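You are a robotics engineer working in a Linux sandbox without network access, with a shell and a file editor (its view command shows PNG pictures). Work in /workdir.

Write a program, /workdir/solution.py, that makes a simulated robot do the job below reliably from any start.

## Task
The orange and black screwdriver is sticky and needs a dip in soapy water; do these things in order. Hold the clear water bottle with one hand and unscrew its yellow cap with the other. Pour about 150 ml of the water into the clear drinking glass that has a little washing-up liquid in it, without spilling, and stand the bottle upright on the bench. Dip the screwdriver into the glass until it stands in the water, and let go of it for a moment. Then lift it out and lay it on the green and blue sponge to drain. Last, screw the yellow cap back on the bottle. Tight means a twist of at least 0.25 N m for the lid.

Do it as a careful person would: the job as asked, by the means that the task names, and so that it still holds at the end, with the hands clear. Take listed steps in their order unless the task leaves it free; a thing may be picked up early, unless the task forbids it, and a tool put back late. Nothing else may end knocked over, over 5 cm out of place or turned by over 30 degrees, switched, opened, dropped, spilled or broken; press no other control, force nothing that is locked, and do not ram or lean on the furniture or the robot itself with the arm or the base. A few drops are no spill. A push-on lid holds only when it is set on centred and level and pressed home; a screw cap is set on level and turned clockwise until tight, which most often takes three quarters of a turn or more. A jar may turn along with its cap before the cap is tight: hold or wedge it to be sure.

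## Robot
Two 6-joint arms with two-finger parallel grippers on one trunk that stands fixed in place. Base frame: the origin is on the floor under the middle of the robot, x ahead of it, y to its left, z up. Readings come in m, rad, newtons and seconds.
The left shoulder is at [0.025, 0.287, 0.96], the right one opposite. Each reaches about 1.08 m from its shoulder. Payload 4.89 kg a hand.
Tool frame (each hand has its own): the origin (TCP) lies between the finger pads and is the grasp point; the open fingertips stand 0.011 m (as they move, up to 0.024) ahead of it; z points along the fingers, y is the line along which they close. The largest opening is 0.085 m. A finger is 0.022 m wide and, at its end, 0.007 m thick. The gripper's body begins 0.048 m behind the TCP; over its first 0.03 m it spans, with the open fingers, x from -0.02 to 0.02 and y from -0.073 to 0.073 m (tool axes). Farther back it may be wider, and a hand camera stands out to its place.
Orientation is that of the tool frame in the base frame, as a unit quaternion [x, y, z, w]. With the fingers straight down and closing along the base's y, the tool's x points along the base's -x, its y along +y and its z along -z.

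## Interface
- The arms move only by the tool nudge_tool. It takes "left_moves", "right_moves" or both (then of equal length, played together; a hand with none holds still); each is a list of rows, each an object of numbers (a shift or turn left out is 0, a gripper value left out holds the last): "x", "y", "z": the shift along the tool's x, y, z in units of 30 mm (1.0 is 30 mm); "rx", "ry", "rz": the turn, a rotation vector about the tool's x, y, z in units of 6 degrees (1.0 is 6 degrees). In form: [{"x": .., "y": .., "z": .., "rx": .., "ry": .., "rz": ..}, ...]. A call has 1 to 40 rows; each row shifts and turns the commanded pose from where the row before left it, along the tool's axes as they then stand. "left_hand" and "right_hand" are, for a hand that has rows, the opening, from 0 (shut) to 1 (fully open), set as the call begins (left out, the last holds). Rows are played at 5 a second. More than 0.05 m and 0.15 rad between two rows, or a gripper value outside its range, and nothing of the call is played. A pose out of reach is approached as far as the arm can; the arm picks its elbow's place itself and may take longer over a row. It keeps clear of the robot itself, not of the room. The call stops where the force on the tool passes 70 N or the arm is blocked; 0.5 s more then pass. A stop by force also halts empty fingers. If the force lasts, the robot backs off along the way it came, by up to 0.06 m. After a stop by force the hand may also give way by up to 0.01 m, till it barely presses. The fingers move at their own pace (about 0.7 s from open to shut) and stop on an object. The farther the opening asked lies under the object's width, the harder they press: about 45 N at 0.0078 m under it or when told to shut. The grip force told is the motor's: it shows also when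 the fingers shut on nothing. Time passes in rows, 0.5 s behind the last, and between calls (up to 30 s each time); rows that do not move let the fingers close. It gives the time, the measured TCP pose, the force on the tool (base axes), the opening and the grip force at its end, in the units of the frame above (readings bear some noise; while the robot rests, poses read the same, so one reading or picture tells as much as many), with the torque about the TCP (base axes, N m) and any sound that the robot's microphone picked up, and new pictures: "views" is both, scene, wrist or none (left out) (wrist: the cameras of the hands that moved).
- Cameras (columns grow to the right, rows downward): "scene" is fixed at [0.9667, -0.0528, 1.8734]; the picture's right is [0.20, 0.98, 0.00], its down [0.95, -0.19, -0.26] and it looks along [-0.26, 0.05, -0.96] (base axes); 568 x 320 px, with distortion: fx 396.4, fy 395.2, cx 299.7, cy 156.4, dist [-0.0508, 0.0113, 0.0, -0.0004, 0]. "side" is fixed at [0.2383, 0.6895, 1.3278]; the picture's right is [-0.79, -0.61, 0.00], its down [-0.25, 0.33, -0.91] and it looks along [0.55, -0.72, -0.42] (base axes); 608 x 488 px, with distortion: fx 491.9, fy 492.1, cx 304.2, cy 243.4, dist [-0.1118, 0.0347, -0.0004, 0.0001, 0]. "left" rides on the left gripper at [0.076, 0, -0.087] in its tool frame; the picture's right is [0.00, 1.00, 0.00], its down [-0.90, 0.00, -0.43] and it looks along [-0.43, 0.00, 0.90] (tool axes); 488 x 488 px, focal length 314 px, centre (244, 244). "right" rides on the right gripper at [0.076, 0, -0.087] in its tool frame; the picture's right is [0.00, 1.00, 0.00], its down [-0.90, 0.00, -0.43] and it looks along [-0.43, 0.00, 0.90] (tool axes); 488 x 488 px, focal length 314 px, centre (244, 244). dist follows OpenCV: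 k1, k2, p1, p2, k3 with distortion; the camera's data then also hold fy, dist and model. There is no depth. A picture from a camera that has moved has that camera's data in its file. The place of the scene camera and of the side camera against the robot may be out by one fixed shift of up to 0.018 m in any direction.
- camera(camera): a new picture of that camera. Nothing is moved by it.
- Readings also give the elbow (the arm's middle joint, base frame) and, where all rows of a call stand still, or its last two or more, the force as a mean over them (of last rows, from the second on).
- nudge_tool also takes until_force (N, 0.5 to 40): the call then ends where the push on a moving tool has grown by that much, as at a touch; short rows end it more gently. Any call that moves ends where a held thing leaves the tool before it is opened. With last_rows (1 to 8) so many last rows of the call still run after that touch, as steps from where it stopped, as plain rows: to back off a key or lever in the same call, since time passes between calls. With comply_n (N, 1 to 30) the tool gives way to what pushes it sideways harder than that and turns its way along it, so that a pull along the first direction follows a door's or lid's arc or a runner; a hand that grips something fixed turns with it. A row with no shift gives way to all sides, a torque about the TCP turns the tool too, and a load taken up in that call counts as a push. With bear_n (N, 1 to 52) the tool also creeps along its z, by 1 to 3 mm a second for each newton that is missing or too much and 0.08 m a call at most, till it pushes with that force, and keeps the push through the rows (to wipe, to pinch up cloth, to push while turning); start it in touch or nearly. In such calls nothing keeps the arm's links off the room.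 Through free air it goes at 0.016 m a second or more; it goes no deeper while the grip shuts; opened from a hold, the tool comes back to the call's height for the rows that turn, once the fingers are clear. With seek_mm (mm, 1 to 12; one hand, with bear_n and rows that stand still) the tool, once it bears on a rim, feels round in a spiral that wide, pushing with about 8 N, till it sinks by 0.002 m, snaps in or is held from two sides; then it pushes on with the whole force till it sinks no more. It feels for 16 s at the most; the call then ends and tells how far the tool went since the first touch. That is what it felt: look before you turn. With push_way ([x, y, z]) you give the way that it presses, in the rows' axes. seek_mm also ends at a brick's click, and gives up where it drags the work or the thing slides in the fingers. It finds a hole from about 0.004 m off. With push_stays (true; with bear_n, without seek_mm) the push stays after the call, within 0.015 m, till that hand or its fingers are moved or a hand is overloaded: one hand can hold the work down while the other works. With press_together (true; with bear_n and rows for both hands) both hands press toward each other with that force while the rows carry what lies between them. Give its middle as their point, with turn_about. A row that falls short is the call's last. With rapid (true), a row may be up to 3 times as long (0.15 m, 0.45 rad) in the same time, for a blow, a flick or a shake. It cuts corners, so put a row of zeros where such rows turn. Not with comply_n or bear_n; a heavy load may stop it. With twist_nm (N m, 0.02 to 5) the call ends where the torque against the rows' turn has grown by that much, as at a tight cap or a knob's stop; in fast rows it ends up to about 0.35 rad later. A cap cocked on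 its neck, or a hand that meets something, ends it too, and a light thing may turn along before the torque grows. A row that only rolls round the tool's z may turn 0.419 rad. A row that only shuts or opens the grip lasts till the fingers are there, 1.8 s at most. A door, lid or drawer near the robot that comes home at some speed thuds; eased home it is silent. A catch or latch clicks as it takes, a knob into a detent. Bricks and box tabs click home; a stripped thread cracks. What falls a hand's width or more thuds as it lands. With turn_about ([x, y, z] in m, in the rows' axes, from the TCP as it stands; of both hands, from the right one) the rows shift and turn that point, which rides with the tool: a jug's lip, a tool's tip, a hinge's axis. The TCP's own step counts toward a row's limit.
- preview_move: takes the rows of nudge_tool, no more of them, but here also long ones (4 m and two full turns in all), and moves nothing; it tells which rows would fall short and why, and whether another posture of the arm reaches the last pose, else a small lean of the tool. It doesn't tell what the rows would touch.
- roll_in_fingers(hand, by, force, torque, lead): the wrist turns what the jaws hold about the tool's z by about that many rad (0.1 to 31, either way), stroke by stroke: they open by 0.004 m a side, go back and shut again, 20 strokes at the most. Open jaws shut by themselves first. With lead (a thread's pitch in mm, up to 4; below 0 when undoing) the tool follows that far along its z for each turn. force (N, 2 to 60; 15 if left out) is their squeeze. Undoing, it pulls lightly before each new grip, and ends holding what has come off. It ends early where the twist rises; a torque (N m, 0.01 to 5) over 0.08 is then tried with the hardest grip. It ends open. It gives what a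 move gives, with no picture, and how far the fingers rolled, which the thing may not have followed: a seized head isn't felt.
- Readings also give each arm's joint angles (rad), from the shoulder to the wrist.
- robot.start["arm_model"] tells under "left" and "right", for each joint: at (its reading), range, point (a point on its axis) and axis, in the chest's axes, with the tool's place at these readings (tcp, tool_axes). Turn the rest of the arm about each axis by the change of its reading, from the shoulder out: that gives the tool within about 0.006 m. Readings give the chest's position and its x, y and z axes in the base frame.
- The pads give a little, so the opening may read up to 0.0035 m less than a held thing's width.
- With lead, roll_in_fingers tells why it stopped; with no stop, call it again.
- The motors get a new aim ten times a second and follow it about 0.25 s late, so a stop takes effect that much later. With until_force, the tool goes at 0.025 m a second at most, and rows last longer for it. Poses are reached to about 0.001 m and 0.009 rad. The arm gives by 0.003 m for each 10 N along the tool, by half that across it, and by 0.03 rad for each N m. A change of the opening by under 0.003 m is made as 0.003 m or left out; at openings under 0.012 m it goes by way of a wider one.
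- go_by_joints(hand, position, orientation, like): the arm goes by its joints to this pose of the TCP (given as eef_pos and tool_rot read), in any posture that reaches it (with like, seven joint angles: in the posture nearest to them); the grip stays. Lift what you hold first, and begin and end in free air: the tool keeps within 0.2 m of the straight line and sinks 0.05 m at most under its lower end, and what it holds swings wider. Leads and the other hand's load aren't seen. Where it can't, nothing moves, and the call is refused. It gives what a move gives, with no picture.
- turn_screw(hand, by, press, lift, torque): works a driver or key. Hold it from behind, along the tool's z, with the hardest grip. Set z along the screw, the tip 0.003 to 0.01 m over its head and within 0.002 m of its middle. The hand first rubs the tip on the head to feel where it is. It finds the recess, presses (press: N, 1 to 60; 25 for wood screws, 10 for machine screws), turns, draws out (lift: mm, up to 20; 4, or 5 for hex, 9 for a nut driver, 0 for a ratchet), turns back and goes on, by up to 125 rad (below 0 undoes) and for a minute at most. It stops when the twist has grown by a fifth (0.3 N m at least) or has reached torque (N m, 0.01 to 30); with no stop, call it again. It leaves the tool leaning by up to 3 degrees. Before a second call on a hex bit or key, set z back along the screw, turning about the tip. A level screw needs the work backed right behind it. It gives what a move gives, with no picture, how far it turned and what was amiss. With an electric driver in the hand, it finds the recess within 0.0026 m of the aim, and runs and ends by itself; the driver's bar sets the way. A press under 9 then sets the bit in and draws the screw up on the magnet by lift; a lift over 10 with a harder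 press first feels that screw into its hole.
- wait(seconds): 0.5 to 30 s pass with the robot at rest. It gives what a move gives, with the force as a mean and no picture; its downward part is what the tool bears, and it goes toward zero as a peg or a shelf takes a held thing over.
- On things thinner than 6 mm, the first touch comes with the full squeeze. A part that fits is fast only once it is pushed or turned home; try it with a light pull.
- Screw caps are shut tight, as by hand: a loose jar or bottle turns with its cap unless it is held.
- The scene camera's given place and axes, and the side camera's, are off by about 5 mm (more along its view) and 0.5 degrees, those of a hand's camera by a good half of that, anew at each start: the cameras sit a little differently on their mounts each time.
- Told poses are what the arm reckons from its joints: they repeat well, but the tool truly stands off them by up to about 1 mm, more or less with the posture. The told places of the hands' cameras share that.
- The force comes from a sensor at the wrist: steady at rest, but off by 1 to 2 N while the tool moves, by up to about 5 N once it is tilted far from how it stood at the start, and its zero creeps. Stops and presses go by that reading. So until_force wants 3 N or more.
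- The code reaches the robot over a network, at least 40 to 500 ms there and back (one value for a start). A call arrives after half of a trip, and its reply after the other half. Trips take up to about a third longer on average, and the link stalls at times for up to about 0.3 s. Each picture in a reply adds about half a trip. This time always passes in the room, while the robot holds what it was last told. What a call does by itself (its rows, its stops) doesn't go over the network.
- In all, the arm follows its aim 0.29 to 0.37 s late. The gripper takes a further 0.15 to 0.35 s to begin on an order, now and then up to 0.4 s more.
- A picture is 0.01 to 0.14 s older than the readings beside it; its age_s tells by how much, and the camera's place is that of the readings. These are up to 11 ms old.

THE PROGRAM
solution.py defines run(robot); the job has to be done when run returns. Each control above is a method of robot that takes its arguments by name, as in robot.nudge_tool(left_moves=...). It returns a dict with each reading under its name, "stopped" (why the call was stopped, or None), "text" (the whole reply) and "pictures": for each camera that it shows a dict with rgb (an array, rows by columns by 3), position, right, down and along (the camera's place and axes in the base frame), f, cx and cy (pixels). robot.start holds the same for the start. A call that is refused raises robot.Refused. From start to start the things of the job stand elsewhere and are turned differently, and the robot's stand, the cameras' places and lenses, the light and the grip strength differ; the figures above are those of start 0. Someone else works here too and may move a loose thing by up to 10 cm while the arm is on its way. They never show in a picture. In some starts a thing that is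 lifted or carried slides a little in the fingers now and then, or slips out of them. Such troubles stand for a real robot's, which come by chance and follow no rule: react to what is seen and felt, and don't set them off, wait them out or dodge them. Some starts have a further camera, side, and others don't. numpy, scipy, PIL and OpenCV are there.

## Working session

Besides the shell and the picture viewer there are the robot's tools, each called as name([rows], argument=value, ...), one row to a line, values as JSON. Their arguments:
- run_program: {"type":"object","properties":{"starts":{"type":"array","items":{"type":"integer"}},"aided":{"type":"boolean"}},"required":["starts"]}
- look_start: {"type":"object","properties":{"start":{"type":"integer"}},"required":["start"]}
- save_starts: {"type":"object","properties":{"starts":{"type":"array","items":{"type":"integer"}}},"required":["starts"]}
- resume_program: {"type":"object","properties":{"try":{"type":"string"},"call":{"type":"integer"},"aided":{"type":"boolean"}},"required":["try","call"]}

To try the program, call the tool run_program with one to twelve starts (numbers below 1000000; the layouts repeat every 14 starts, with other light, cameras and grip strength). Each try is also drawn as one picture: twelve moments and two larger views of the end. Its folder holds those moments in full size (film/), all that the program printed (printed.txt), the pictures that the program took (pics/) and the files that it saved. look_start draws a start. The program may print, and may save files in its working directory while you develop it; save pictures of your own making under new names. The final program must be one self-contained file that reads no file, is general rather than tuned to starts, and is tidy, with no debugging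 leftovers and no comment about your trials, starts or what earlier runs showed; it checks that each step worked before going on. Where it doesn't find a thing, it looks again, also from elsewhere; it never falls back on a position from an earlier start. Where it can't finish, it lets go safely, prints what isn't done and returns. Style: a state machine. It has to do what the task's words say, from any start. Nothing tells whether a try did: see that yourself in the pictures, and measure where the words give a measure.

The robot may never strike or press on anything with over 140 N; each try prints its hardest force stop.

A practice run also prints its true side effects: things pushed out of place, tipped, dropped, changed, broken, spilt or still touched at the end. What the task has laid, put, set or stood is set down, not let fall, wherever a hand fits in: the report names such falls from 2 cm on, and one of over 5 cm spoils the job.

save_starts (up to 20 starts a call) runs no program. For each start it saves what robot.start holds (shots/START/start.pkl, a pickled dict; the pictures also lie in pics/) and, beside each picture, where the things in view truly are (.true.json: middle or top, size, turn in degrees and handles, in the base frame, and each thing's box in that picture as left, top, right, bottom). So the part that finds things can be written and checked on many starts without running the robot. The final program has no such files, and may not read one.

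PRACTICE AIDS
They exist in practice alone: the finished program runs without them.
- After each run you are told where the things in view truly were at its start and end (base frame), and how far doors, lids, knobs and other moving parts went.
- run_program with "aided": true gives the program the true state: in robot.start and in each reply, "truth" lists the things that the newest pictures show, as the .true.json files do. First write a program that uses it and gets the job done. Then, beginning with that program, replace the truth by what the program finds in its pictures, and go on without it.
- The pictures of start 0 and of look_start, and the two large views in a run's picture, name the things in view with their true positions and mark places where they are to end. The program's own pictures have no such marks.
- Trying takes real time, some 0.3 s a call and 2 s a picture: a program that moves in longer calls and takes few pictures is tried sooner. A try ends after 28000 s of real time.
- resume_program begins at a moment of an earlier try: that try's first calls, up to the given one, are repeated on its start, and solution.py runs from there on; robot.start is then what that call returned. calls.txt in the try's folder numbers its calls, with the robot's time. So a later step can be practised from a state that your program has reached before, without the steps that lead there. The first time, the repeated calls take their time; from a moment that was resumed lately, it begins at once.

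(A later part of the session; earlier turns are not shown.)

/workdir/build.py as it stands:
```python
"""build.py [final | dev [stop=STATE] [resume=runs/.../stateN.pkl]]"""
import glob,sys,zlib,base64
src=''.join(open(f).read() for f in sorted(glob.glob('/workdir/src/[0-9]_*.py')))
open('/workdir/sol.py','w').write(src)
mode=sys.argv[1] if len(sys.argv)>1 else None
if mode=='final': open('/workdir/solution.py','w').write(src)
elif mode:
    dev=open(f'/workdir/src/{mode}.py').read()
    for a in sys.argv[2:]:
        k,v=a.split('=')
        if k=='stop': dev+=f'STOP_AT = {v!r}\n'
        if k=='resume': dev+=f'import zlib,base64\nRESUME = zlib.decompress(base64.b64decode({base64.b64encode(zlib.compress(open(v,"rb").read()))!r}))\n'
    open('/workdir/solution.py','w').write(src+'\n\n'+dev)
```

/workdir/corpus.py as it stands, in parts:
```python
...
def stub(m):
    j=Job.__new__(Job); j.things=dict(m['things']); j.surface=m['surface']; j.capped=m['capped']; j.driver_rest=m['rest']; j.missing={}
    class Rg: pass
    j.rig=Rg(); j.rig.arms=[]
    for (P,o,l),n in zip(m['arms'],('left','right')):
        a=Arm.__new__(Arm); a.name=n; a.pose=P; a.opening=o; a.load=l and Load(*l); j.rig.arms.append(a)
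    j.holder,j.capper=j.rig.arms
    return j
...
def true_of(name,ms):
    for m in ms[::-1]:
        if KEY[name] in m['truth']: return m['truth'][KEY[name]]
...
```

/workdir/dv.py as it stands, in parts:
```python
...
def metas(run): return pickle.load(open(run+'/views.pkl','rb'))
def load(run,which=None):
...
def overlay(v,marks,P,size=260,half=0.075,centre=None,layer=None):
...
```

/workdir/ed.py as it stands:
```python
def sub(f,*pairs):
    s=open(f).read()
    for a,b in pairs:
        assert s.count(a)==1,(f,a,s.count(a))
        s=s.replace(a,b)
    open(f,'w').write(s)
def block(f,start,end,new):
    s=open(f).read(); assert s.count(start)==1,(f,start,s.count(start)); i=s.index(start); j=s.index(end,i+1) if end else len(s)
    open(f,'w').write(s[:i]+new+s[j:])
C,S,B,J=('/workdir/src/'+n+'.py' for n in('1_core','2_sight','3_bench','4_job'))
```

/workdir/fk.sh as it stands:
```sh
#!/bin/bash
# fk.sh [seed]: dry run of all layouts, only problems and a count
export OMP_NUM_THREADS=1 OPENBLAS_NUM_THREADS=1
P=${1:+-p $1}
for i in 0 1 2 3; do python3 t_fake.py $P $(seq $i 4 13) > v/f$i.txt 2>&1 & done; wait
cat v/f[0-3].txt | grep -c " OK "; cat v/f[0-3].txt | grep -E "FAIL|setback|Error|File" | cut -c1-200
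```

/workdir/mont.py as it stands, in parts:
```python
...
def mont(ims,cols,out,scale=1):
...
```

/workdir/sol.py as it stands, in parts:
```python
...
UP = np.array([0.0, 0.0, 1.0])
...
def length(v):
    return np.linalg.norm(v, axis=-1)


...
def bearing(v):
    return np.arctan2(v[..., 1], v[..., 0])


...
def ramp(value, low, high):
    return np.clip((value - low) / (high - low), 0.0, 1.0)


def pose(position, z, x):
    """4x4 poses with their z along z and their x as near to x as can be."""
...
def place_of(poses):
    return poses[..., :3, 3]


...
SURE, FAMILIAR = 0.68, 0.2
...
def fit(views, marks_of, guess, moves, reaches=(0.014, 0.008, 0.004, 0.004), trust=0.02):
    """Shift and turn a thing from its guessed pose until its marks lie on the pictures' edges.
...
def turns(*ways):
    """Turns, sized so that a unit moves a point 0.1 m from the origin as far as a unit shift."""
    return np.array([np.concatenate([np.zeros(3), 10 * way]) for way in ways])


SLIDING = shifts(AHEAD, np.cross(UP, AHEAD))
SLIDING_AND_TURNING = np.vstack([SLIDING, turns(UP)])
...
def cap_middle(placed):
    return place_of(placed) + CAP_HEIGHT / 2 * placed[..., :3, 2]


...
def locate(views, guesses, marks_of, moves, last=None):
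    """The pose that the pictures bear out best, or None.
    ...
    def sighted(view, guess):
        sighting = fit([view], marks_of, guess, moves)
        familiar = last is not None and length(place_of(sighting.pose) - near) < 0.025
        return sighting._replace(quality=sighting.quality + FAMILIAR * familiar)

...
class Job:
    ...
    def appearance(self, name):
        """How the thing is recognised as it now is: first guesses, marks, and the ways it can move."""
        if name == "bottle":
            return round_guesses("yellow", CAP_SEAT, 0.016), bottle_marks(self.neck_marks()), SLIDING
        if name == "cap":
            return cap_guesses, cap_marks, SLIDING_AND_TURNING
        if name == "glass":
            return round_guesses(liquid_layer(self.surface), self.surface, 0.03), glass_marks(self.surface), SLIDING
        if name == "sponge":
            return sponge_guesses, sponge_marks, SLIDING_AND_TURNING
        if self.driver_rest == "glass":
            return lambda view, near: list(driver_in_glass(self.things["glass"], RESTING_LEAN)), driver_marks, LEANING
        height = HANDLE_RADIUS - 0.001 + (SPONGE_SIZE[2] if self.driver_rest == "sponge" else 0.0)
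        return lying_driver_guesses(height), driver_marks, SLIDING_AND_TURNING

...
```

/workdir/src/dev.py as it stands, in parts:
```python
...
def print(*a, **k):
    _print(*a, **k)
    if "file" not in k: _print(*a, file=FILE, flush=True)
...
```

```bash
cd /workdir; grep -v "locate q\|^   view [0-9]* [a-z]*$" runs/022_start123/log.txt | cut -c1-150 | sed -e "s/nudge_tool right //; s/'right_moves'/n/" | head -130
```

```text
TAKE_CAP
   #206 t=420.5 {n: 1, 'right_hand': 0.7058823529411764} [ 0.5209 -0.4405  1.1683] F [-0.1  0.3  0.2] w 0.06 
   #207 t=424.3 {n: 15} [ 0.7767 -0.2342  0.8949] F [-0.3  0.1  0.1] w 0.06 
   spot cap [ 0.7786 -0.2352  0.763 ] moved [ 1.5  1.  13. ] err [0.6 1.8 0.5] tilt 180
   #209 t=425.5 {n: 1} [ 0.7775 -0.2364  0.8953] F [-0.5  0.1  0.2] w 0.06 
 after TAKE_CAP #209 cpu 1 {'glass': [0.85, -0.066], 'sponge': [0.701, 0.352], 'driver': [0.631, 0.334], 'cap': [0.779, -0.235]}
  setback: the cap is not where the plan had it
   #210 t=429.3 {n: 15} [ 0.5173 -0.4397  1.1673] F [-0.2  0.1  0.3] w 0.06 
TAKE_CAP
   #212 t=430.4 {n: 1, 'right_hand': 0.7058823529411764} [ 0.5176 -0.4395  1.1673] F [-0.1  0.2  0. ] w 0.06 
   #213 t=434.7 {n: 17} [ 0.7782 -0.3389  0.8524] F [-2.7  1.8 -0.5] w 0.06 
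   spot cap [ 0.7768 -0.2345  0.763 ] moved [-1.8  0.7  0. ] err [-1.2  2.5  0.5] tilt 180
   #215 t=439.0 {n: 8, 'until_force': 10} [ 0.7764 -0.2736  0.7969] F [-2.3  2.2 -0.6] w 0.06 
   spot cap [ 0.7775 -0.2352  0.763 ] moved [ 0.7 -0.7  0. ] err [-0.5  1.8  0.5] tilt 180
   #217 t=441.3 {n: 3, 'until_force': 10} [ 0.778  -0.2471  0.7742] F [-2.3  1.9 -0.6] w 0.06 
   #218 t=442.9 {n: 1, 'right_hand': 0.0} [ 0.7779 -0.2471  0.7742] F [-2.7  1.9 -0.8] w 0.0312 
   #219 t=445.2 {n: 7} [ 0.7779 -0.2475  0.8447] F [-2.6  2.2 -0.9] w 0.0312 
 after TAKE_CAP #219 cpu 2 {'glass': [0.85, -0.066], 'sponge': [0.701, 0.352], 'driver': [0.631, 0.334]}
PUT_CAP_DOWN
   #221 t=449.4 {n: 16} [ 0.8077 -0.4219  0.8473] F [ 1.8 -1.6  1.4] w 0.0312 
   #222 t=450.9 {n: 4} [ 0.8073 -0.4228  0.8077] F [ 1.9 -2.   1.1] w 0.0312 
   #223 t=452.3 {n: 3, 'until_force': 5.0} [ 0.8067 -0.422   0.7973] F [ 1.6 -2.4  1.5] w 0.0312 
   #224 t=455.6 {n: 23, 'until_force': 4.0} [ 0.8072 -0.4226  0.7771] F [ 2.  -2.   2.3] w 0.0312 stopped in row 14 (righ
   #225 t=456.9 {n: 1, 'right_hand': 0.7058823529411764} [ 0.8072 -0.4227  0.7771] F [ 1.8 -1.9  1.7] w 0.0605 
   #226 t=458.8 {n: 6} [ 0.807  -0.4224  0.8476] F [ 1.7 -2.3  0.9] w 0.0605 
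   view 6 right OFF cap [-9.  1. -0.] tilt 90 vs 90
   spot cap [ 0.8149 -0.4349  0.7657] moved [ 7.6 -1.1  0. ] err [-1.2 -0.4 -0.2] tilt 90
 after PUT_CAP_DOWN #227 cpu 2 {'glass': [0.85, -0.066], 'sponge': [0.701, 0.352], 'driver': [0.631, 0.334], 'cap': [0.815, -0.435]}
TAKE_CAP
   #229 t=460.2 {n: 1, 'right_hand': 0.7058823529411764} [ 0.8071 -0.4224  0.8476] F [ 1.8 -2.   0.8] w 0.0605 
   #230 t=464.4 {n: 17} [ 0.8149 -0.5535  0.8515] F [-2.3  2.5 -0.7] w 0.0605 
   spot cap [ 0.8151 -0.4326  0.75  ] moved [  0.3   2.4 -15.7] err [-0.9  8.4 -9.5] tilt 90
   #232 t=465.5 {n: 1} [ 0.8141 -0.5525  0.8524] F [-2.3  2.3 -0.8] w 0.0605 
 after TAKE_CAP #232 cpu 2 {'glass': [0.85, -0.066], 'sponge': [0.701, 0.352], 'driver': [0.631, 0.334], 'cap': [0.815, -0.433]}
  setback: the cap is not where the plan had it
   #233 t=470.7 {n: 22} [ 0.5198 -0.4406  1.1695] F [-0.3  0.1  0.1] w 0.0605 
TAKE_CAP
   #235 t=471.9 {n: 1, 'right_hand': 0.7058823529411764} [ 0.5202 -0.4407  1.1701] F [-0.1  0.  -0.4] w 0.0605 
   #236 t=475.5 {n: 14} [ 0.8143 -0.4321  0.893 ] F [-0.1  0.   0.4] w 0.0605 
   view 10 right OFF cap [ -1.   8. -10.] tilt 90 vs 0
   spot cap [ 0.8154 -0.4461  0.7658] moved [  0.2 -13.6  15.8] err [-1.   1.3 -0.2] tilt 90
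   #238 t=476.6 {n: 1} [ 0.8155 -0.4327  0.895 ] F [-0.1  0.4 -0.1] w 0.0605 
 after TAKE_CAP #238 cpu 2 {'glass': [0.85, -0.066], 'sponge': [0.701, 0.352], 'driver': [0.631, 0.334], 'cap': [0.815, -0.446]}
  setback: the cap is not where the plan had it
   #239 t=480.3 {n: 14} [ 0.5204 -0.4378  1.1695] F [-0.1  0.  -0.1] w 0.0605 
TAKE_CAP
   #241 t=481.4 {n: 1, 'right_hand': 0.7058823529411764} [ 0.5204 -0.4377  1.1695] F [-0.2  0.   0. ] w 0.0605 
   #242 t=485.8 {n: 18} [ 0.8089 -0.3263  0.8525] F [ 2.1 -2.5  1.6] w 0.0605 
   spot cap [ 0.8154 -0.4455  0.7658] moved [0.1 0.7 0. ] err [-0.7  2.  -0.2] tilt 90
   #244 t=490.2 {n: 8, 'until_force': 10} [ 0.8146 -0.3927  0.7971] F [ 1.9 -2.3  1.7] w 0.0605 
   spot cap [ 0.8143 -0.4449  0.7658] moved [-1.1  0.6  0. ] err [-0.6  2.5 -0.2] tilt 90
   #246 t=492.5 {n: 3, 'until_force': 10} [ 0.8184 -0.4189  0.7745] F [ 1.9 -2.1  1.5] w 0.0605 
   #247 t=494.8 {n: 1, 'right_hand': 0.0} [ 0.8184 -0.4189  0.7745] F [ 1.8 -2.1  1.2] w 0.0324 
   #248 t=496.9 {n: 7} [ 0.8183 -0.4187  0.844 ] F [ 1.8 -2.4  1.2] w 0.0324 
 after TAKE_CAP #248 cpu 3 {'glass': [0.85, -0.066], 'sponge': [0.701, 0.352], 'driver': [0.631, 0.334]}
PUT_CAP_DOWN
   #250 t=503.6 {n: 28} [ 0.8474 -0.3516  0.8461] F [ 1.8 -2.   1.1] w 0.0324 
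   #251 t=505.1 {n: 4} [ 0.8467 -0.3506  0.8063] F [ 1.6 -1.7  1.6] w 0.0324 
   #252 t=506.5 {n: 3, 'until_force': 5.0} [ 0.8473 -0.3516  0.7959] F [ 2.1 -1.8  1.4] w 0.0324 
   #253 t=509.3 {n: 23, 'until_force': 4.0} [ 0.8477 -0.3516  0.7805] F [ 2.4 -1.7  1.7] w 0.0324 stopped in row 11 (righ
   #254 t=510.6 {n: 1, 'right_hand': 0.7058823529411764} [ 0.8477 -0.3516  0.7805] F [ 1.9 -1.6  0.7] w 0.06 
   #255 t=512.5 {n: 6} [ 0.8458 -0.351   0.8462] F [ 1.3 -1.8  1.3] w 0.06 
   spot cap [ 0.8471 -0.3637  0.763 ] moved [-0.5 -3.4 13. ] err [-0.9 -2.7  0.5] tilt 180
 after PUT_CAP_DOWN #256 cpu 3 {'glass': [0.85, -0.066], 'sponge': [0.701, 0.352], 'driver': [0.631, 0.334], 'cap': [0.847, -0.364]}
TAKE_CAP
   #258 t=513.8 {n: 1, 'right_hand': 0.7058823529411764} [ 0.8458 -0.3511  0.8461] F [ 1.7 -1.6  1.1] w 0.06 
   #259 t=520.4 {n: 29} [ 0.8475 -0.2592  0.8508] F [ 2.3 -2.2  1.1] w 0.06 
   spot cap [ 0.8481 -0.362   0.763 ] moved [1.  1.6 0. ] err [ 0.1 -1.   0.5] tilt 180
   #261 t=524.7 {n: 7, 'until_force': 10} [ 0.8478 -0.3233  0.7975] F [ 2.1 -2.1  1.5] w 0.06 
   spot cap [ 0.8479 -0.3608  0.763 ] moved [-0.2  1.2  0. ] err [-0.1  0.2  0.5] tilt 180
   #263 t=527.0 {n: 3, 'until_force': 10} [ 0.8485 -0.3489  0.7745] F [ 2.3 -2.2  1.5] w 0.06 
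   #264 t=529.2 {n: 1, 'right_hand': 0.0} [ 0.8485 -0.3489  0.7746] F [ 2.1 -2.3  1.5] w 0.0312 
   #265 t=531.3 {n: 7} [ 0.8481 -0.3488  0.8452] F [ 1.7 -2.4  1.2] w 0.0312 
 after TAKE_CAP #265 cpu 3 {'glass': [0.85, -0.066], 'sponge': [0.701, 0.352], 'driver': [0.631, 0.334]}
PUT_CAP_DOWN
   #267 t=535.5 {n: 16} [ 0.8069 -0.3789  0.8478] F [-2.1  2.5 -0.6] w 0.0312 
   #268 t=537.3 {n: 5} [ 0.8068 -0.3781  0.8074] F [-2.2  2.3 -0.9] w 0.0312 
   #269 t=538.4 {n: 2, 'until_force': 5.0} [ 0.8074 -0.3775  0.7974] F [-2.   2.3 -0.7] w 0.0312 
   #270 t=541.4 {n: 23, 'until_force': 4.0} [ 0.8076 -0.3786  0.7784] F [-1.9  2.2  0. ] w 0.0312 stopped in row 12 (righ
   #271 t=542.9 {n: 1, 'right_hand': 0.7058823529411764} [ 0.8076 -0.3786  0.7784] F [-2.   2.3 -0.4] w 0.06 
   #272 t=545.0 {n: 6} [ 0.8067 -0.3779  0.8472] F [-2.   1.9 -0.9] w 0.06 
   spot cap [ 0.8044 -0.3661  0.7658] moved [-3.1  0.9  0. ] err [ 0.1  0.8 -0.2] tilt 90
 after PUT_CAP_DOWN #273 cpu 4 {'glass': [0.85, -0.066], 'sponge': [0.701, 0.352], 'driver': [0.631, 0.334], 'cap': [0.804, -0.366]}
TAKE_CAP
   #275 t=546.4 {n: 1, 'right_hand': 0.7058823529411764} [ 0.8067 -0.3778  0.8472] F [-2.   2.1 -1.1] w 0.06 
   #276 t=549.2 {n: 10} [ 0.8071 -0.3601  0.9038] F [-0.3  0.2 -0.2] w 0.06 
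   spot cap [ 0.8066 -0.3665  0.7658] moved [ 2.3 -0.4  0. ] err [ 0.1  0.9 -0.2] tilt 90
   #278 t=550.3 {n: 1} [ 0.8073 -0.3611  0.9036] F [0.  0.5 0. ] w 0.06 
 after TAKE_CAP #278 cpu 4 {'glass': [0.85, -0.066], 'sponge': [0.701, 0.352], 'driver': [0.631, 0.334], 'cap': [0.807, -0.367]}
  setback: the cap is not where the plan had it
   #279 t=553.9 {n: 14} [ 0.5206 -0.4399  1.171 ] F [0.1 0.4 0. ] w 0.06 
TAKE_CAP
   #281 t=555.0 {n: 1, 'right_hand': 0.7058823529411764} [ 0.5207 -0.4399  1.171 ] F [-0.2  0.1 -0.3] w 0.06 
   #282 t=559.5 {n: 18} [ 0.8161 -0.2512  0.8507] F [ 1.8 -2.4  1.5] w 0.06 
   spot cap [ 0.8068 -0.3674  0.7658] moved [ 0.2 -0.9  0. ] err [-0.3  0.1 -0.2] tilt 90
   #284 t=563.7 {n: 7, 'until_force': 10} [ 0.8055 -0.3141  0.7976] F [ 2.4 -2.   1.8] w 0.06 
   spot cap [ 0.8064 -0.3668  0.7658] moved [-0.4  0.6  0. ] err [ 0.   0.7 -0.2] tilt 90
   #286 t=566.0 {n: 3, 'until_force': 10} [ 0.809  -0.34    0.7741] F [ 1.9 -2.5  1.5] w 0.06 
   #287 t=568.2 {n: 1, 'right_hand': 0.0} [ 0.809  -0.34    0.7742] F [ 1.9 -2.6  1.7] w 0.0319 
   #288 t=570.3 {n: 7} [ 0.8092 -0.3397  0.8448] F [ 1.7 -2.4  1.5] w 0.0319 
 after TAKE_CAP #288 cpu 4 {'glass': [0.85, -0.066], 'sponge': [0.701, 0.352], 'driver': [0.631, 0.334]}
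PUT_CAP_DOWN
   #290 t=577.0 {n: 28} [ 0.8471 -0.352   0.8462] F [ 1.7 -2.1  1.4] w 0.0317 
   #291 t=578.5 {n: 4} [ 0.8469 -0.3512  0.8069] F [ 1.7 -1.9  1.5] w 0.0317 
   #292 t=579.7 {n: 2, 'until_force': 5.0} [ 0.8471 -0.3518  0.7971] F [ 1.8 -2.1  1.5] w 0.0317 
   #293 t=582.7 {n: 23, 'until_force': 4.0} [ 0.8476 -0.3516  0.7788] F [ 2.4 -2.2  2.1] w 0.0317 stopped in row 12 (righ
   #294 t=584.2 {n: 1, 'right_hand': 0.7058823529411764} [ 0.8476 -0.3516  0.7788] F [ 1.9 -1.6  1.5] w 0.0605 
   #295 t=586.2 {n: 6} [ 0.8464 -0.3513  0.847 ] F [ 2.1 -1.9  1. ] w 0.0605 
   spot cap [ 0.8477 -0.3614  0.75  ] moved [ 0.  -1.4 -0. ] err [-1.3 -0.4  0.5] tilt 0
 after PUT_CAP_DOWN #296 cpu 5 {'glass': [0.85, -0.066], 'sponge': [0.701, 0.352], 'driver': [0.631, 0.334], 'cap': [0.848, -0.361]}
TAKE_CAP
   #298 t=587.5 {n: 1, 'right_hand': 0.7058823529411764} [ 0.8465 -0.3513  0.8469] F [ 1.9 -1.8  1. ] w 0.0605 
   #299 t=589.9 {n: 8} [ 0.8477 -0.3611  0.8952] F [0.1 0.1 0. ] w 0.0605 
   spot cap [ 0.8476 -0.3609  0.75  ] moved [-0.1  0.5  0. ] err [-1.4  0.1  0.5] tilt 0
   #301 t=594.2 {n: 8, 'until_force': 10} [ 0.8477 -0.3611  0.8087] F [-0.5 -0.1  0. ] w 0.0605 
   spot cap [ 0.8478 -0.3611  0.75  ] moved [ 0.2 -0.2  0. ] err [-1.2 -0.1  0.5] tilt 0
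   #303 t=596.6 {n: 3, 'until_force': 10} [ 0.8477 -0.3615  0.7744] F [ 0.1 -0.5  0.8] w 0.0605 
   #304 t=598.1 {n: 1, 'right_hand': 0.0} [ 0.8476 -0.3613  0.7742] F [-0.5  0.1  0.2] w 0.0312 
   #305 t=600.2 {n: 7} [ 0.8477 -0.3618  0.8446] F [-0.1  0.  -0.4] w 0.0312 
 after TAKE_CAP #305 cpu 5 {'glass': [0.85, -0.066], 'sponge': [0.701, 0.352], 'driver': [0.631, 0.334]}
SCREW_ON
   #306 t=607.6 {n: 33} [0.6888 0.1205 1.0387] F [-0.4  0.3  0.4] w 0.0312 
   neck err [-0.6 -1.9 -0.5] tilt 0
   #308 t=613.5 {n: 25} [0.6885 0.1182 1.0373] F [-0.2  0.3 -0.1] w 0.0312 
   neck err [-1.5  0.7 -0.7] tilt 0
   inspect cap True moved [0. 0. 0.] deg 0.0 before err [-1.3  1.  -0.4] tilt 1 after err [-1.3  1.  -0.4] tilt 1
   #311 t=616.2 {n: 8, 'until_force': 5.0} [0.6879 0.1197 1.0026] F [0.  0.1 0.1] w 0.0312 
   #312 t=619.6 {n: 23, 'until_force': 4.0} [0.6876 0.12   0.9809] F [-0.6  0.2  0.7] w 0.0312 stopped in row 14 (right h
   #313 t=620.9 {n: 1, 'right_hand': 0.5882352941176471} [0.6876 0.12   0.9809] F [-0.3  0.1  0.2] w 0.0504 
   #314 t=621.8 {n: 1} [0.688  0.119  0.9799] F [0.2 0.1 0.3] w 0.0504 
```

```bash
cd /workdir && cat > e1.py <<'E'
from ed import *
sub(S,('''        familiar = last is not None and length(place_of(sighting.pose) - near) < 0.025
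''','''        familiar = (last is not None and length(place_of(sighting.pose) - near) < 0.025
                    and abs(sighting.pose[:3, 2] @ last[:3, 2]) > 0.8)
'''))
E
python3 e1.py && python3 build.py && cat > t_cap3.py <<'E'
from corpus import *
r=sys.argv[1]
L=metas(r); idx=[i for i,m in enumerate(L) if m['camera']=='right' and 'cap' in m['things'] and 'lid' in m['truth'] and m['truth']['lid']['tilt']==90]
ims=[]
for v,m in load(r,idx):
    t=m['truth']['lid']; j=stub(m); last=m['things']['cap']; g,mk,mv=j.appearance('cap')
    S=[fit([v],mk,q,mv) for q in g(v,place_of(last))[:5]+[last]]
    P=locate([v],g,mk,mv,last)
    print(m['i'],'last',last[:3,2].round(2),[f'{s.quality:.2f}/{math.degrees(bearing(s.pose[:3,2]))%180:.0f}' for s in S],'->',P[:3,2].round(2),((cap_middle(P)-t['centre'])*1000).round(1),t.get('yaw'))
    ims.append(overlay(v,mk,P,200,0.03,np.array(t['centre'])))
mont(ims,5,'v/cap.png')
E
python3 t_cap3.py runs/022_start123
```

```text
6 last [ 0. -1.  0.] ['0.82/0', '0.81/164', '0.85/45', '0.40/87', '0.44/135', '0.88/90'] -> [-0. -1.  0.] [-1.2 -0.4 -0.2] 0.0
8 last [-0. -1.  0.] ['1.00/0', '0.53/11', '1.00/77', '1.00/90', '1.00/102', '1.00/90'] -> [-0.  1.  0.] [-0.8  1.8 -0.2] 0.0
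10 last [0. 0. 1.] ['0.45/0', '0.33/177', '1.00/87', '1.00/93', '1.00/95', '0.45/0'] -> [-0.05  1.    0.  ] [-1.   1.3 -0.2] 0.0
12 last [-0.05  1.    0.  ] ['0.87/0', '0.59/172', '0.92/66', '0.93/91', '0.89/108', '0.94/91'] -> [-0.02  1.    0.  ] [-0.7  2.  -0.2] 0.0
13 last [-0.02  1.    0.  ] ['0.60/0', '0.53/167', '0.96/81', '0.95/91', '0.91/98', '0.95/91'] -> [0.16 0.99 0.  ] [-0.6  2.5 -0.2] 0.0
20 last [-0.01  1.   -0.  ] ['0.67/0', '0.56/166', '1.00/65', '1.00/91', '1.00/110', '1.00/91'] -> [0.43 0.9  0.  ] [ 0.1  0.8 -0.2] 180.0
22 last [0.43 0.9  0.  ] ['0.66/0', '0.58/49', '1.00/86', '1.00/89', '1.00/91', '1.00/87'] -> [0.07 1.   0.  ] [ 0.1  0.9 -0.2] 180.0
24 last [0.07 1.   0.  ] ['0.94/0', '0.79/51', '0.99/75', '1.00/91', '0.98/102', '1.00/90'] -> [-0.02  1.    0.  ] [-0.3  0.1 -0.2] 180.0
25 last [-0.02  1.    0.  ] ['0.58/0', '0.47/170', '1.00/84', '1.00/90', '1.00/95', '1.00/90'] -> [0.1  0.99 0.  ] [ 0.   0.7 -0.2] 180.0
```

View /workdir/v/cap.png

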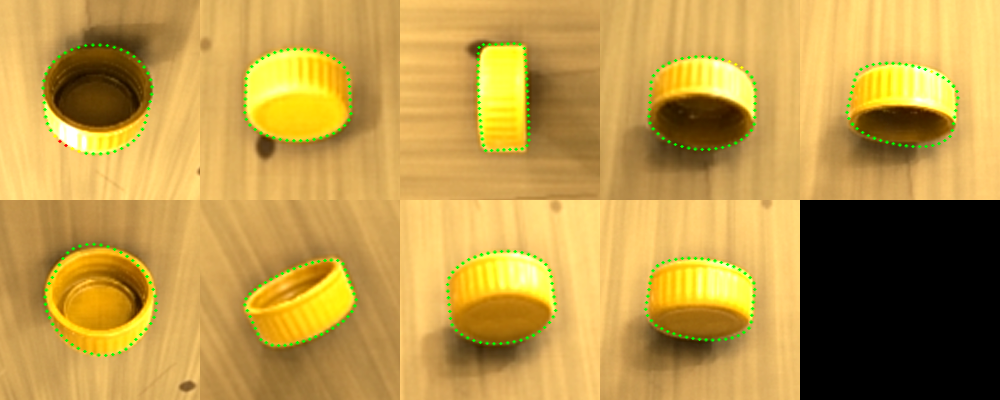

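```bash
cd /workdir && cat > e1.py <<'E'
from ed import *
sub(J,('''return cap_guesses, cap_marks, SLIDING_AND_TURNING''','''return cap_guesses, cap_marks, np.vstack([SLIDING, turns(4 * UP)])'''))
E
python3 e1.py && python3 build.py && python3 t_cap3.py runs/022_start123; cat t_loc.py | head -30
```

```text
6 last [ 0. -1.  0.] ['0.84/0', '0.80/162', '0.80/161', '0.44/135', '0.40/17', '0.88/91'] -> [ 0.01 -1.    0.  ] [-1.2 -0.4 -0.2] 0.0
8 last [-0. -1.  0.] ['1.00/0', '0.88/118', '1.00/89', '1.00/90', '1.00/91', '1.00/90'] -> [0.02 1.   0.  ] [-0.8  1.8 -0.2] 0.0
10 last [0. 0. 1.] ['0.47/0', '0.89/96', '1.00/93', '1.00/93', '1.00/93', '0.46/0'] -> [-0.05  1.    0.  ] [-1.   1.3 -0.2] 0.0
12 last [-0.05  1.    0.  ] ['0.87/0', '0.60/172', '0.96/73', '0.94/90', '0.91/96', '0.93/91'] -> [0.3  0.96 0.  ] [-0.2  2.6 -0.2] 0.0
13 last [-0.02  1.    0.  ] ['0.57/0', '0.78/105', '0.95/90', '0.94/91', '0.95/92', '0.95/91'] -> [0. 1. 0.] [-0.8  2.2 -0.2] 0.0
20 last [-0.01  1.   -0.  ] ['0.71/0', '1.00/105', '1.00/65', '1.00/91', '1.00/108', '1.00/91'] -> [ 0.26 -0.97  0.  ] [ 0.4 -0.7 -0.2] 180.0
22 last [0.43 0.9  0.  ] ['0.65/0', '1.00/88', '1.00/88', '1.00/88', '1.00/89', '1.00/88'] -> [0.04 1.   0.  ] [ 0.1  0.9 -0.2] 180.0
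24 last [0.07 1.   0.  ] ['0.93/0', '0.99/78', '1.00/87', '1.00/92', '1.00/94', '1.00/92'] -> [0.04 1.   0.  ] [-0.2  0.2 -0.2] 180.0
25 last [-0.02  1.    0.  ] ['0.58/0', '0.48/169', '1.00/89', '1.00/90', '1.00/90', '1.00/90'] -> [0.01 1.   0.  ] [-0.1  0.6 -0.2] 180.0
"""t_loc.py runs.. : locate() on every spot call, from the believed pose and from displaced ones"""
from corpus import *
rng=np.random.default_rng(0); R={}
names=[a for a in sys.argv[1:] if a in KEY] or None
for r,name,vs,t in cases([a for a in sys.argv[1:] if a not in KEY],names):
    v,m=vs[-1]; j=stub(m); g,marks,moves=j.appearance(name); views=j.past_others(name,[v for v,m in vs]); last=m['things'][name]
    if name=='bottle' and m['state'] in('UNSCREW','SCREW_ON'): continue
    key=name+(' in '+m['rest'] if name=='driver' else ' capped' if name=='bottle' and m['capped'] else '')
    q=max(fit([v],marks,tpose(name,t),moves).quality for v in views)
    P=locate(views,g,marks,moves,last); e=np.nan if P is None else length(err(name,P,t))
    D=R.setdefault(key,dict(q=[],e=[],null=[],moved=[])); D['q'].append(q); D['e'].append(e)
    if not e<8 or q<0.6: print('  ',r,m['i'],key,m['state'],f'q {q:.2f} err {e:.1f}')
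    if moves is not LEANING:
        for k in range(2):
            Q=moved(tpose(name,t) if name!='driver' else last,heading(rng.uniform(0,7))*rng.uniform(0.04,0.1))
            P=locate(views,g,marks,moves,Q); e=np.nan if P is None else length(err(name,P,t)); D['moved'].append(e)
            s=max((fit([v],marks,Q,moves) for v in views),key=lambda s:s.quality)
            if length(err(name,s.pose,t))>15: D['null'].append(s.quality)
            if e>10: print('   MOVED',r,m['i'],key,f'err {e:.0f} null q {s.quality:.2f}')
for k,D in R.items():
    print(k,len(D['q']),'q',np.percentile(D['q'],[0,10,50]).round(2),'err',np.nanpercentile(D['e'],[50,90,100]).round(1),'lost',np.isnan(D['e']).sum(),'| null q',np.percentile(D['null'] or [0],[50,90,100]).round(2),'moved lost',np.isnan(D['moved']).sum(),'of',len(D['moved']))
```

```bash
cd /workdir && cat > e1.py <<'E'
from ed import *
sub(S,('''        familiar = (last is not None and length(place_of(sighting.pose) - near) < 0.025
                    and abs(sighting.pose[:3, 2] @ last[:3, 2]) > 0.8)
        return sighting._replace(quality=sighting.quality + FAMILIAR * familiar)
''','''        if last is None or length(place_of(sighting.pose) - near) > 0.025:
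            return sighting
        aligned = ramp(abs(sighting.pose[:3, 2] @ last[:3, 2]), 0.8, 1.0)
        return sighting._replace(quality=sighting.quality + FAMILIAR * aligned)
'''))
E
python3 e1.py && python3 build.py && python3 t_cap3.py runs/022_start123 | cut -d'>' -f2; time python3 t_loc.py cap runs/020_start11* runs/021_start12*
cat > t_cap4.py <<'E'
from corpus import *
for r in ['runs/021_start123','runs/020_start117','runs/012_start105']:
    L=metas(r); idx=[i for i,m in enumerate(L) if m['state']=='SEARCH']
    groups=[]
    for i in idx:
        if groups and groups[-1][-1]==i-1: groups[-1].append(i)
        else: groups.append([i])
    for g in groups:
        V=load(r,g); j=stub(V[-1][1]); t=true_of('cap',[m for v,m in V]); t0=time.time()
        P=locate([v for v,m in V],*j.appearance('cap'))
        print(r,g,t['tilt'],None if P is None else (P[:3,2].round(2),((cap_middle(P)-t['centre'])*1000).round(1)),f'{time.time()-t0:.1f}s')
E
python3 t_cap4.py
```

```text
 [ 0.01 -1.    0.  ] [-1.2 -0.4 -0.2] 0.0
 [-0.  1.  0.] [-0.8  1.8 -0.2] 0.0
 [-0.05  1.    0.  ] [-1.   1.3 -0.2] 0.0
 [0.01 1.   0.  ] [-0.6  2.  -0.2] 0.0
 [0. 1. 0.] [-0.8  2.2 -0.2] 0.0
 [-0.01  1.    0.  ] [ 0.   0.8 -0.2] 180.0
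 [0.04 1.   0.  ] [ 0.1  0.9 -0.2] 180.0
 [0.04 1.   0.  ] [-0.2  0.2 -0.2] 180.0
 [-0.01  1.    0.  ] [-0.1  0.6 -0.2] 180.0
cap 66 q [0.99 1.   1.  ] err [1.2 2.1 3.5] lost 0 | null q [0.   0.   0.24] moved lost 0 of 132
real	0m11.911s
user	0m11.922s
sys	0m0.172s
Traceback (most recent call last):
  File "/workdir/t_cap4.py", line 11, in <module>
    print(r,g,t['tilt'],None if P is None else (P[:3,2].round(2),((cap_middle(P)-t['centre'])*1000).round(1)),f'{time.time()-t0:.1f}s')
              ~^^^^^^^^
TypeError: 'NoneType' object is not subscriptable
```

```bash
cd /workdir && sed -i "s/    for g in groups:/    for g in groups:/; s/t0=time.time()/t0=time.time(); t=t or dict(tilt=None,centre=np.zeros(3))/" t_cap4.py && python3 t_cap4.py
```

```text
runs/021_start123 [11, 12, 13, 14] None (array([0., 0., 1.]), array([ 848.7, -520.1,  756.5])) 0.4s
runs/021_start123 [65, 66, 67] None (array([0., 0., 1.]), array([ 777.1, -236.3,  756.5])) 0.3s
runs/021_start123 [75, 76, 77, 78] None (array([0., 0., 1.]), array([ 850.3, -368.1,  756.5])) 0.4s
runs/021_start123 [82, 83, 84, 85] None (array([0., 0., 1.]), array([ 863.4, -379.8,  756.5])) 0.4s
runs/020_start117 [48, 49, 50, 51, 52] 0 (array([0., 0., 1.]), array([-1.2,  0.7,  0.5])) 0.4s
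runs/020_start117 [71, 72, 73, 74, 75] 0 (array([0., 0., 1.]), array([-1.4,  1.4,  0.5])) 0.5s
runs/012_start105 [38, 39, 40, 41, 42] 0 (array([0., 0., 1.]), array([ 0.7, -0.7,  0.5])) 0.4s
runs/012_start105 [51, 52, 53, 54, 55] 0 (array([0., 0., 1.]), array([1.5, 0.4, 0.5])) 0.4s
```

```bash
cd /workdir && ./fk.sh 2 && python3 build.py dev; cat sm.py
```

```text
14
"""sm.py runs... : states, setbacks, belief errors"""
import sys,re
for r in sys.argv[1:]:
    print('==',r); st=''; last=None
    for l in open(r+'/log.txt').read().split('\n'):
        if re.fullmatch('[A-Z_]+',l): st=l
        k=[(m[0],[int(float(x)/4) for x in m[1].split()]) for m in re.findall(r'OFF ([\w ]+) \[(.*?)\]',l)]
        show='setback' in l or 'moved' in l and 'spot' not in l and 'inspect' not in l or 'TEXT' in l or 'Error' in l or (k and k!=last) or 'roll_in' in l and st=='SCREW_ON' or 'left the tool' in l
        if k: last=k
        if show: print(' ',st,re.sub(r' +',' ',re.sub(r"\{'by.*?\}",'',l)).replace('. ',' ').replace('.]',']').replace('[ ','[')[:190])
```

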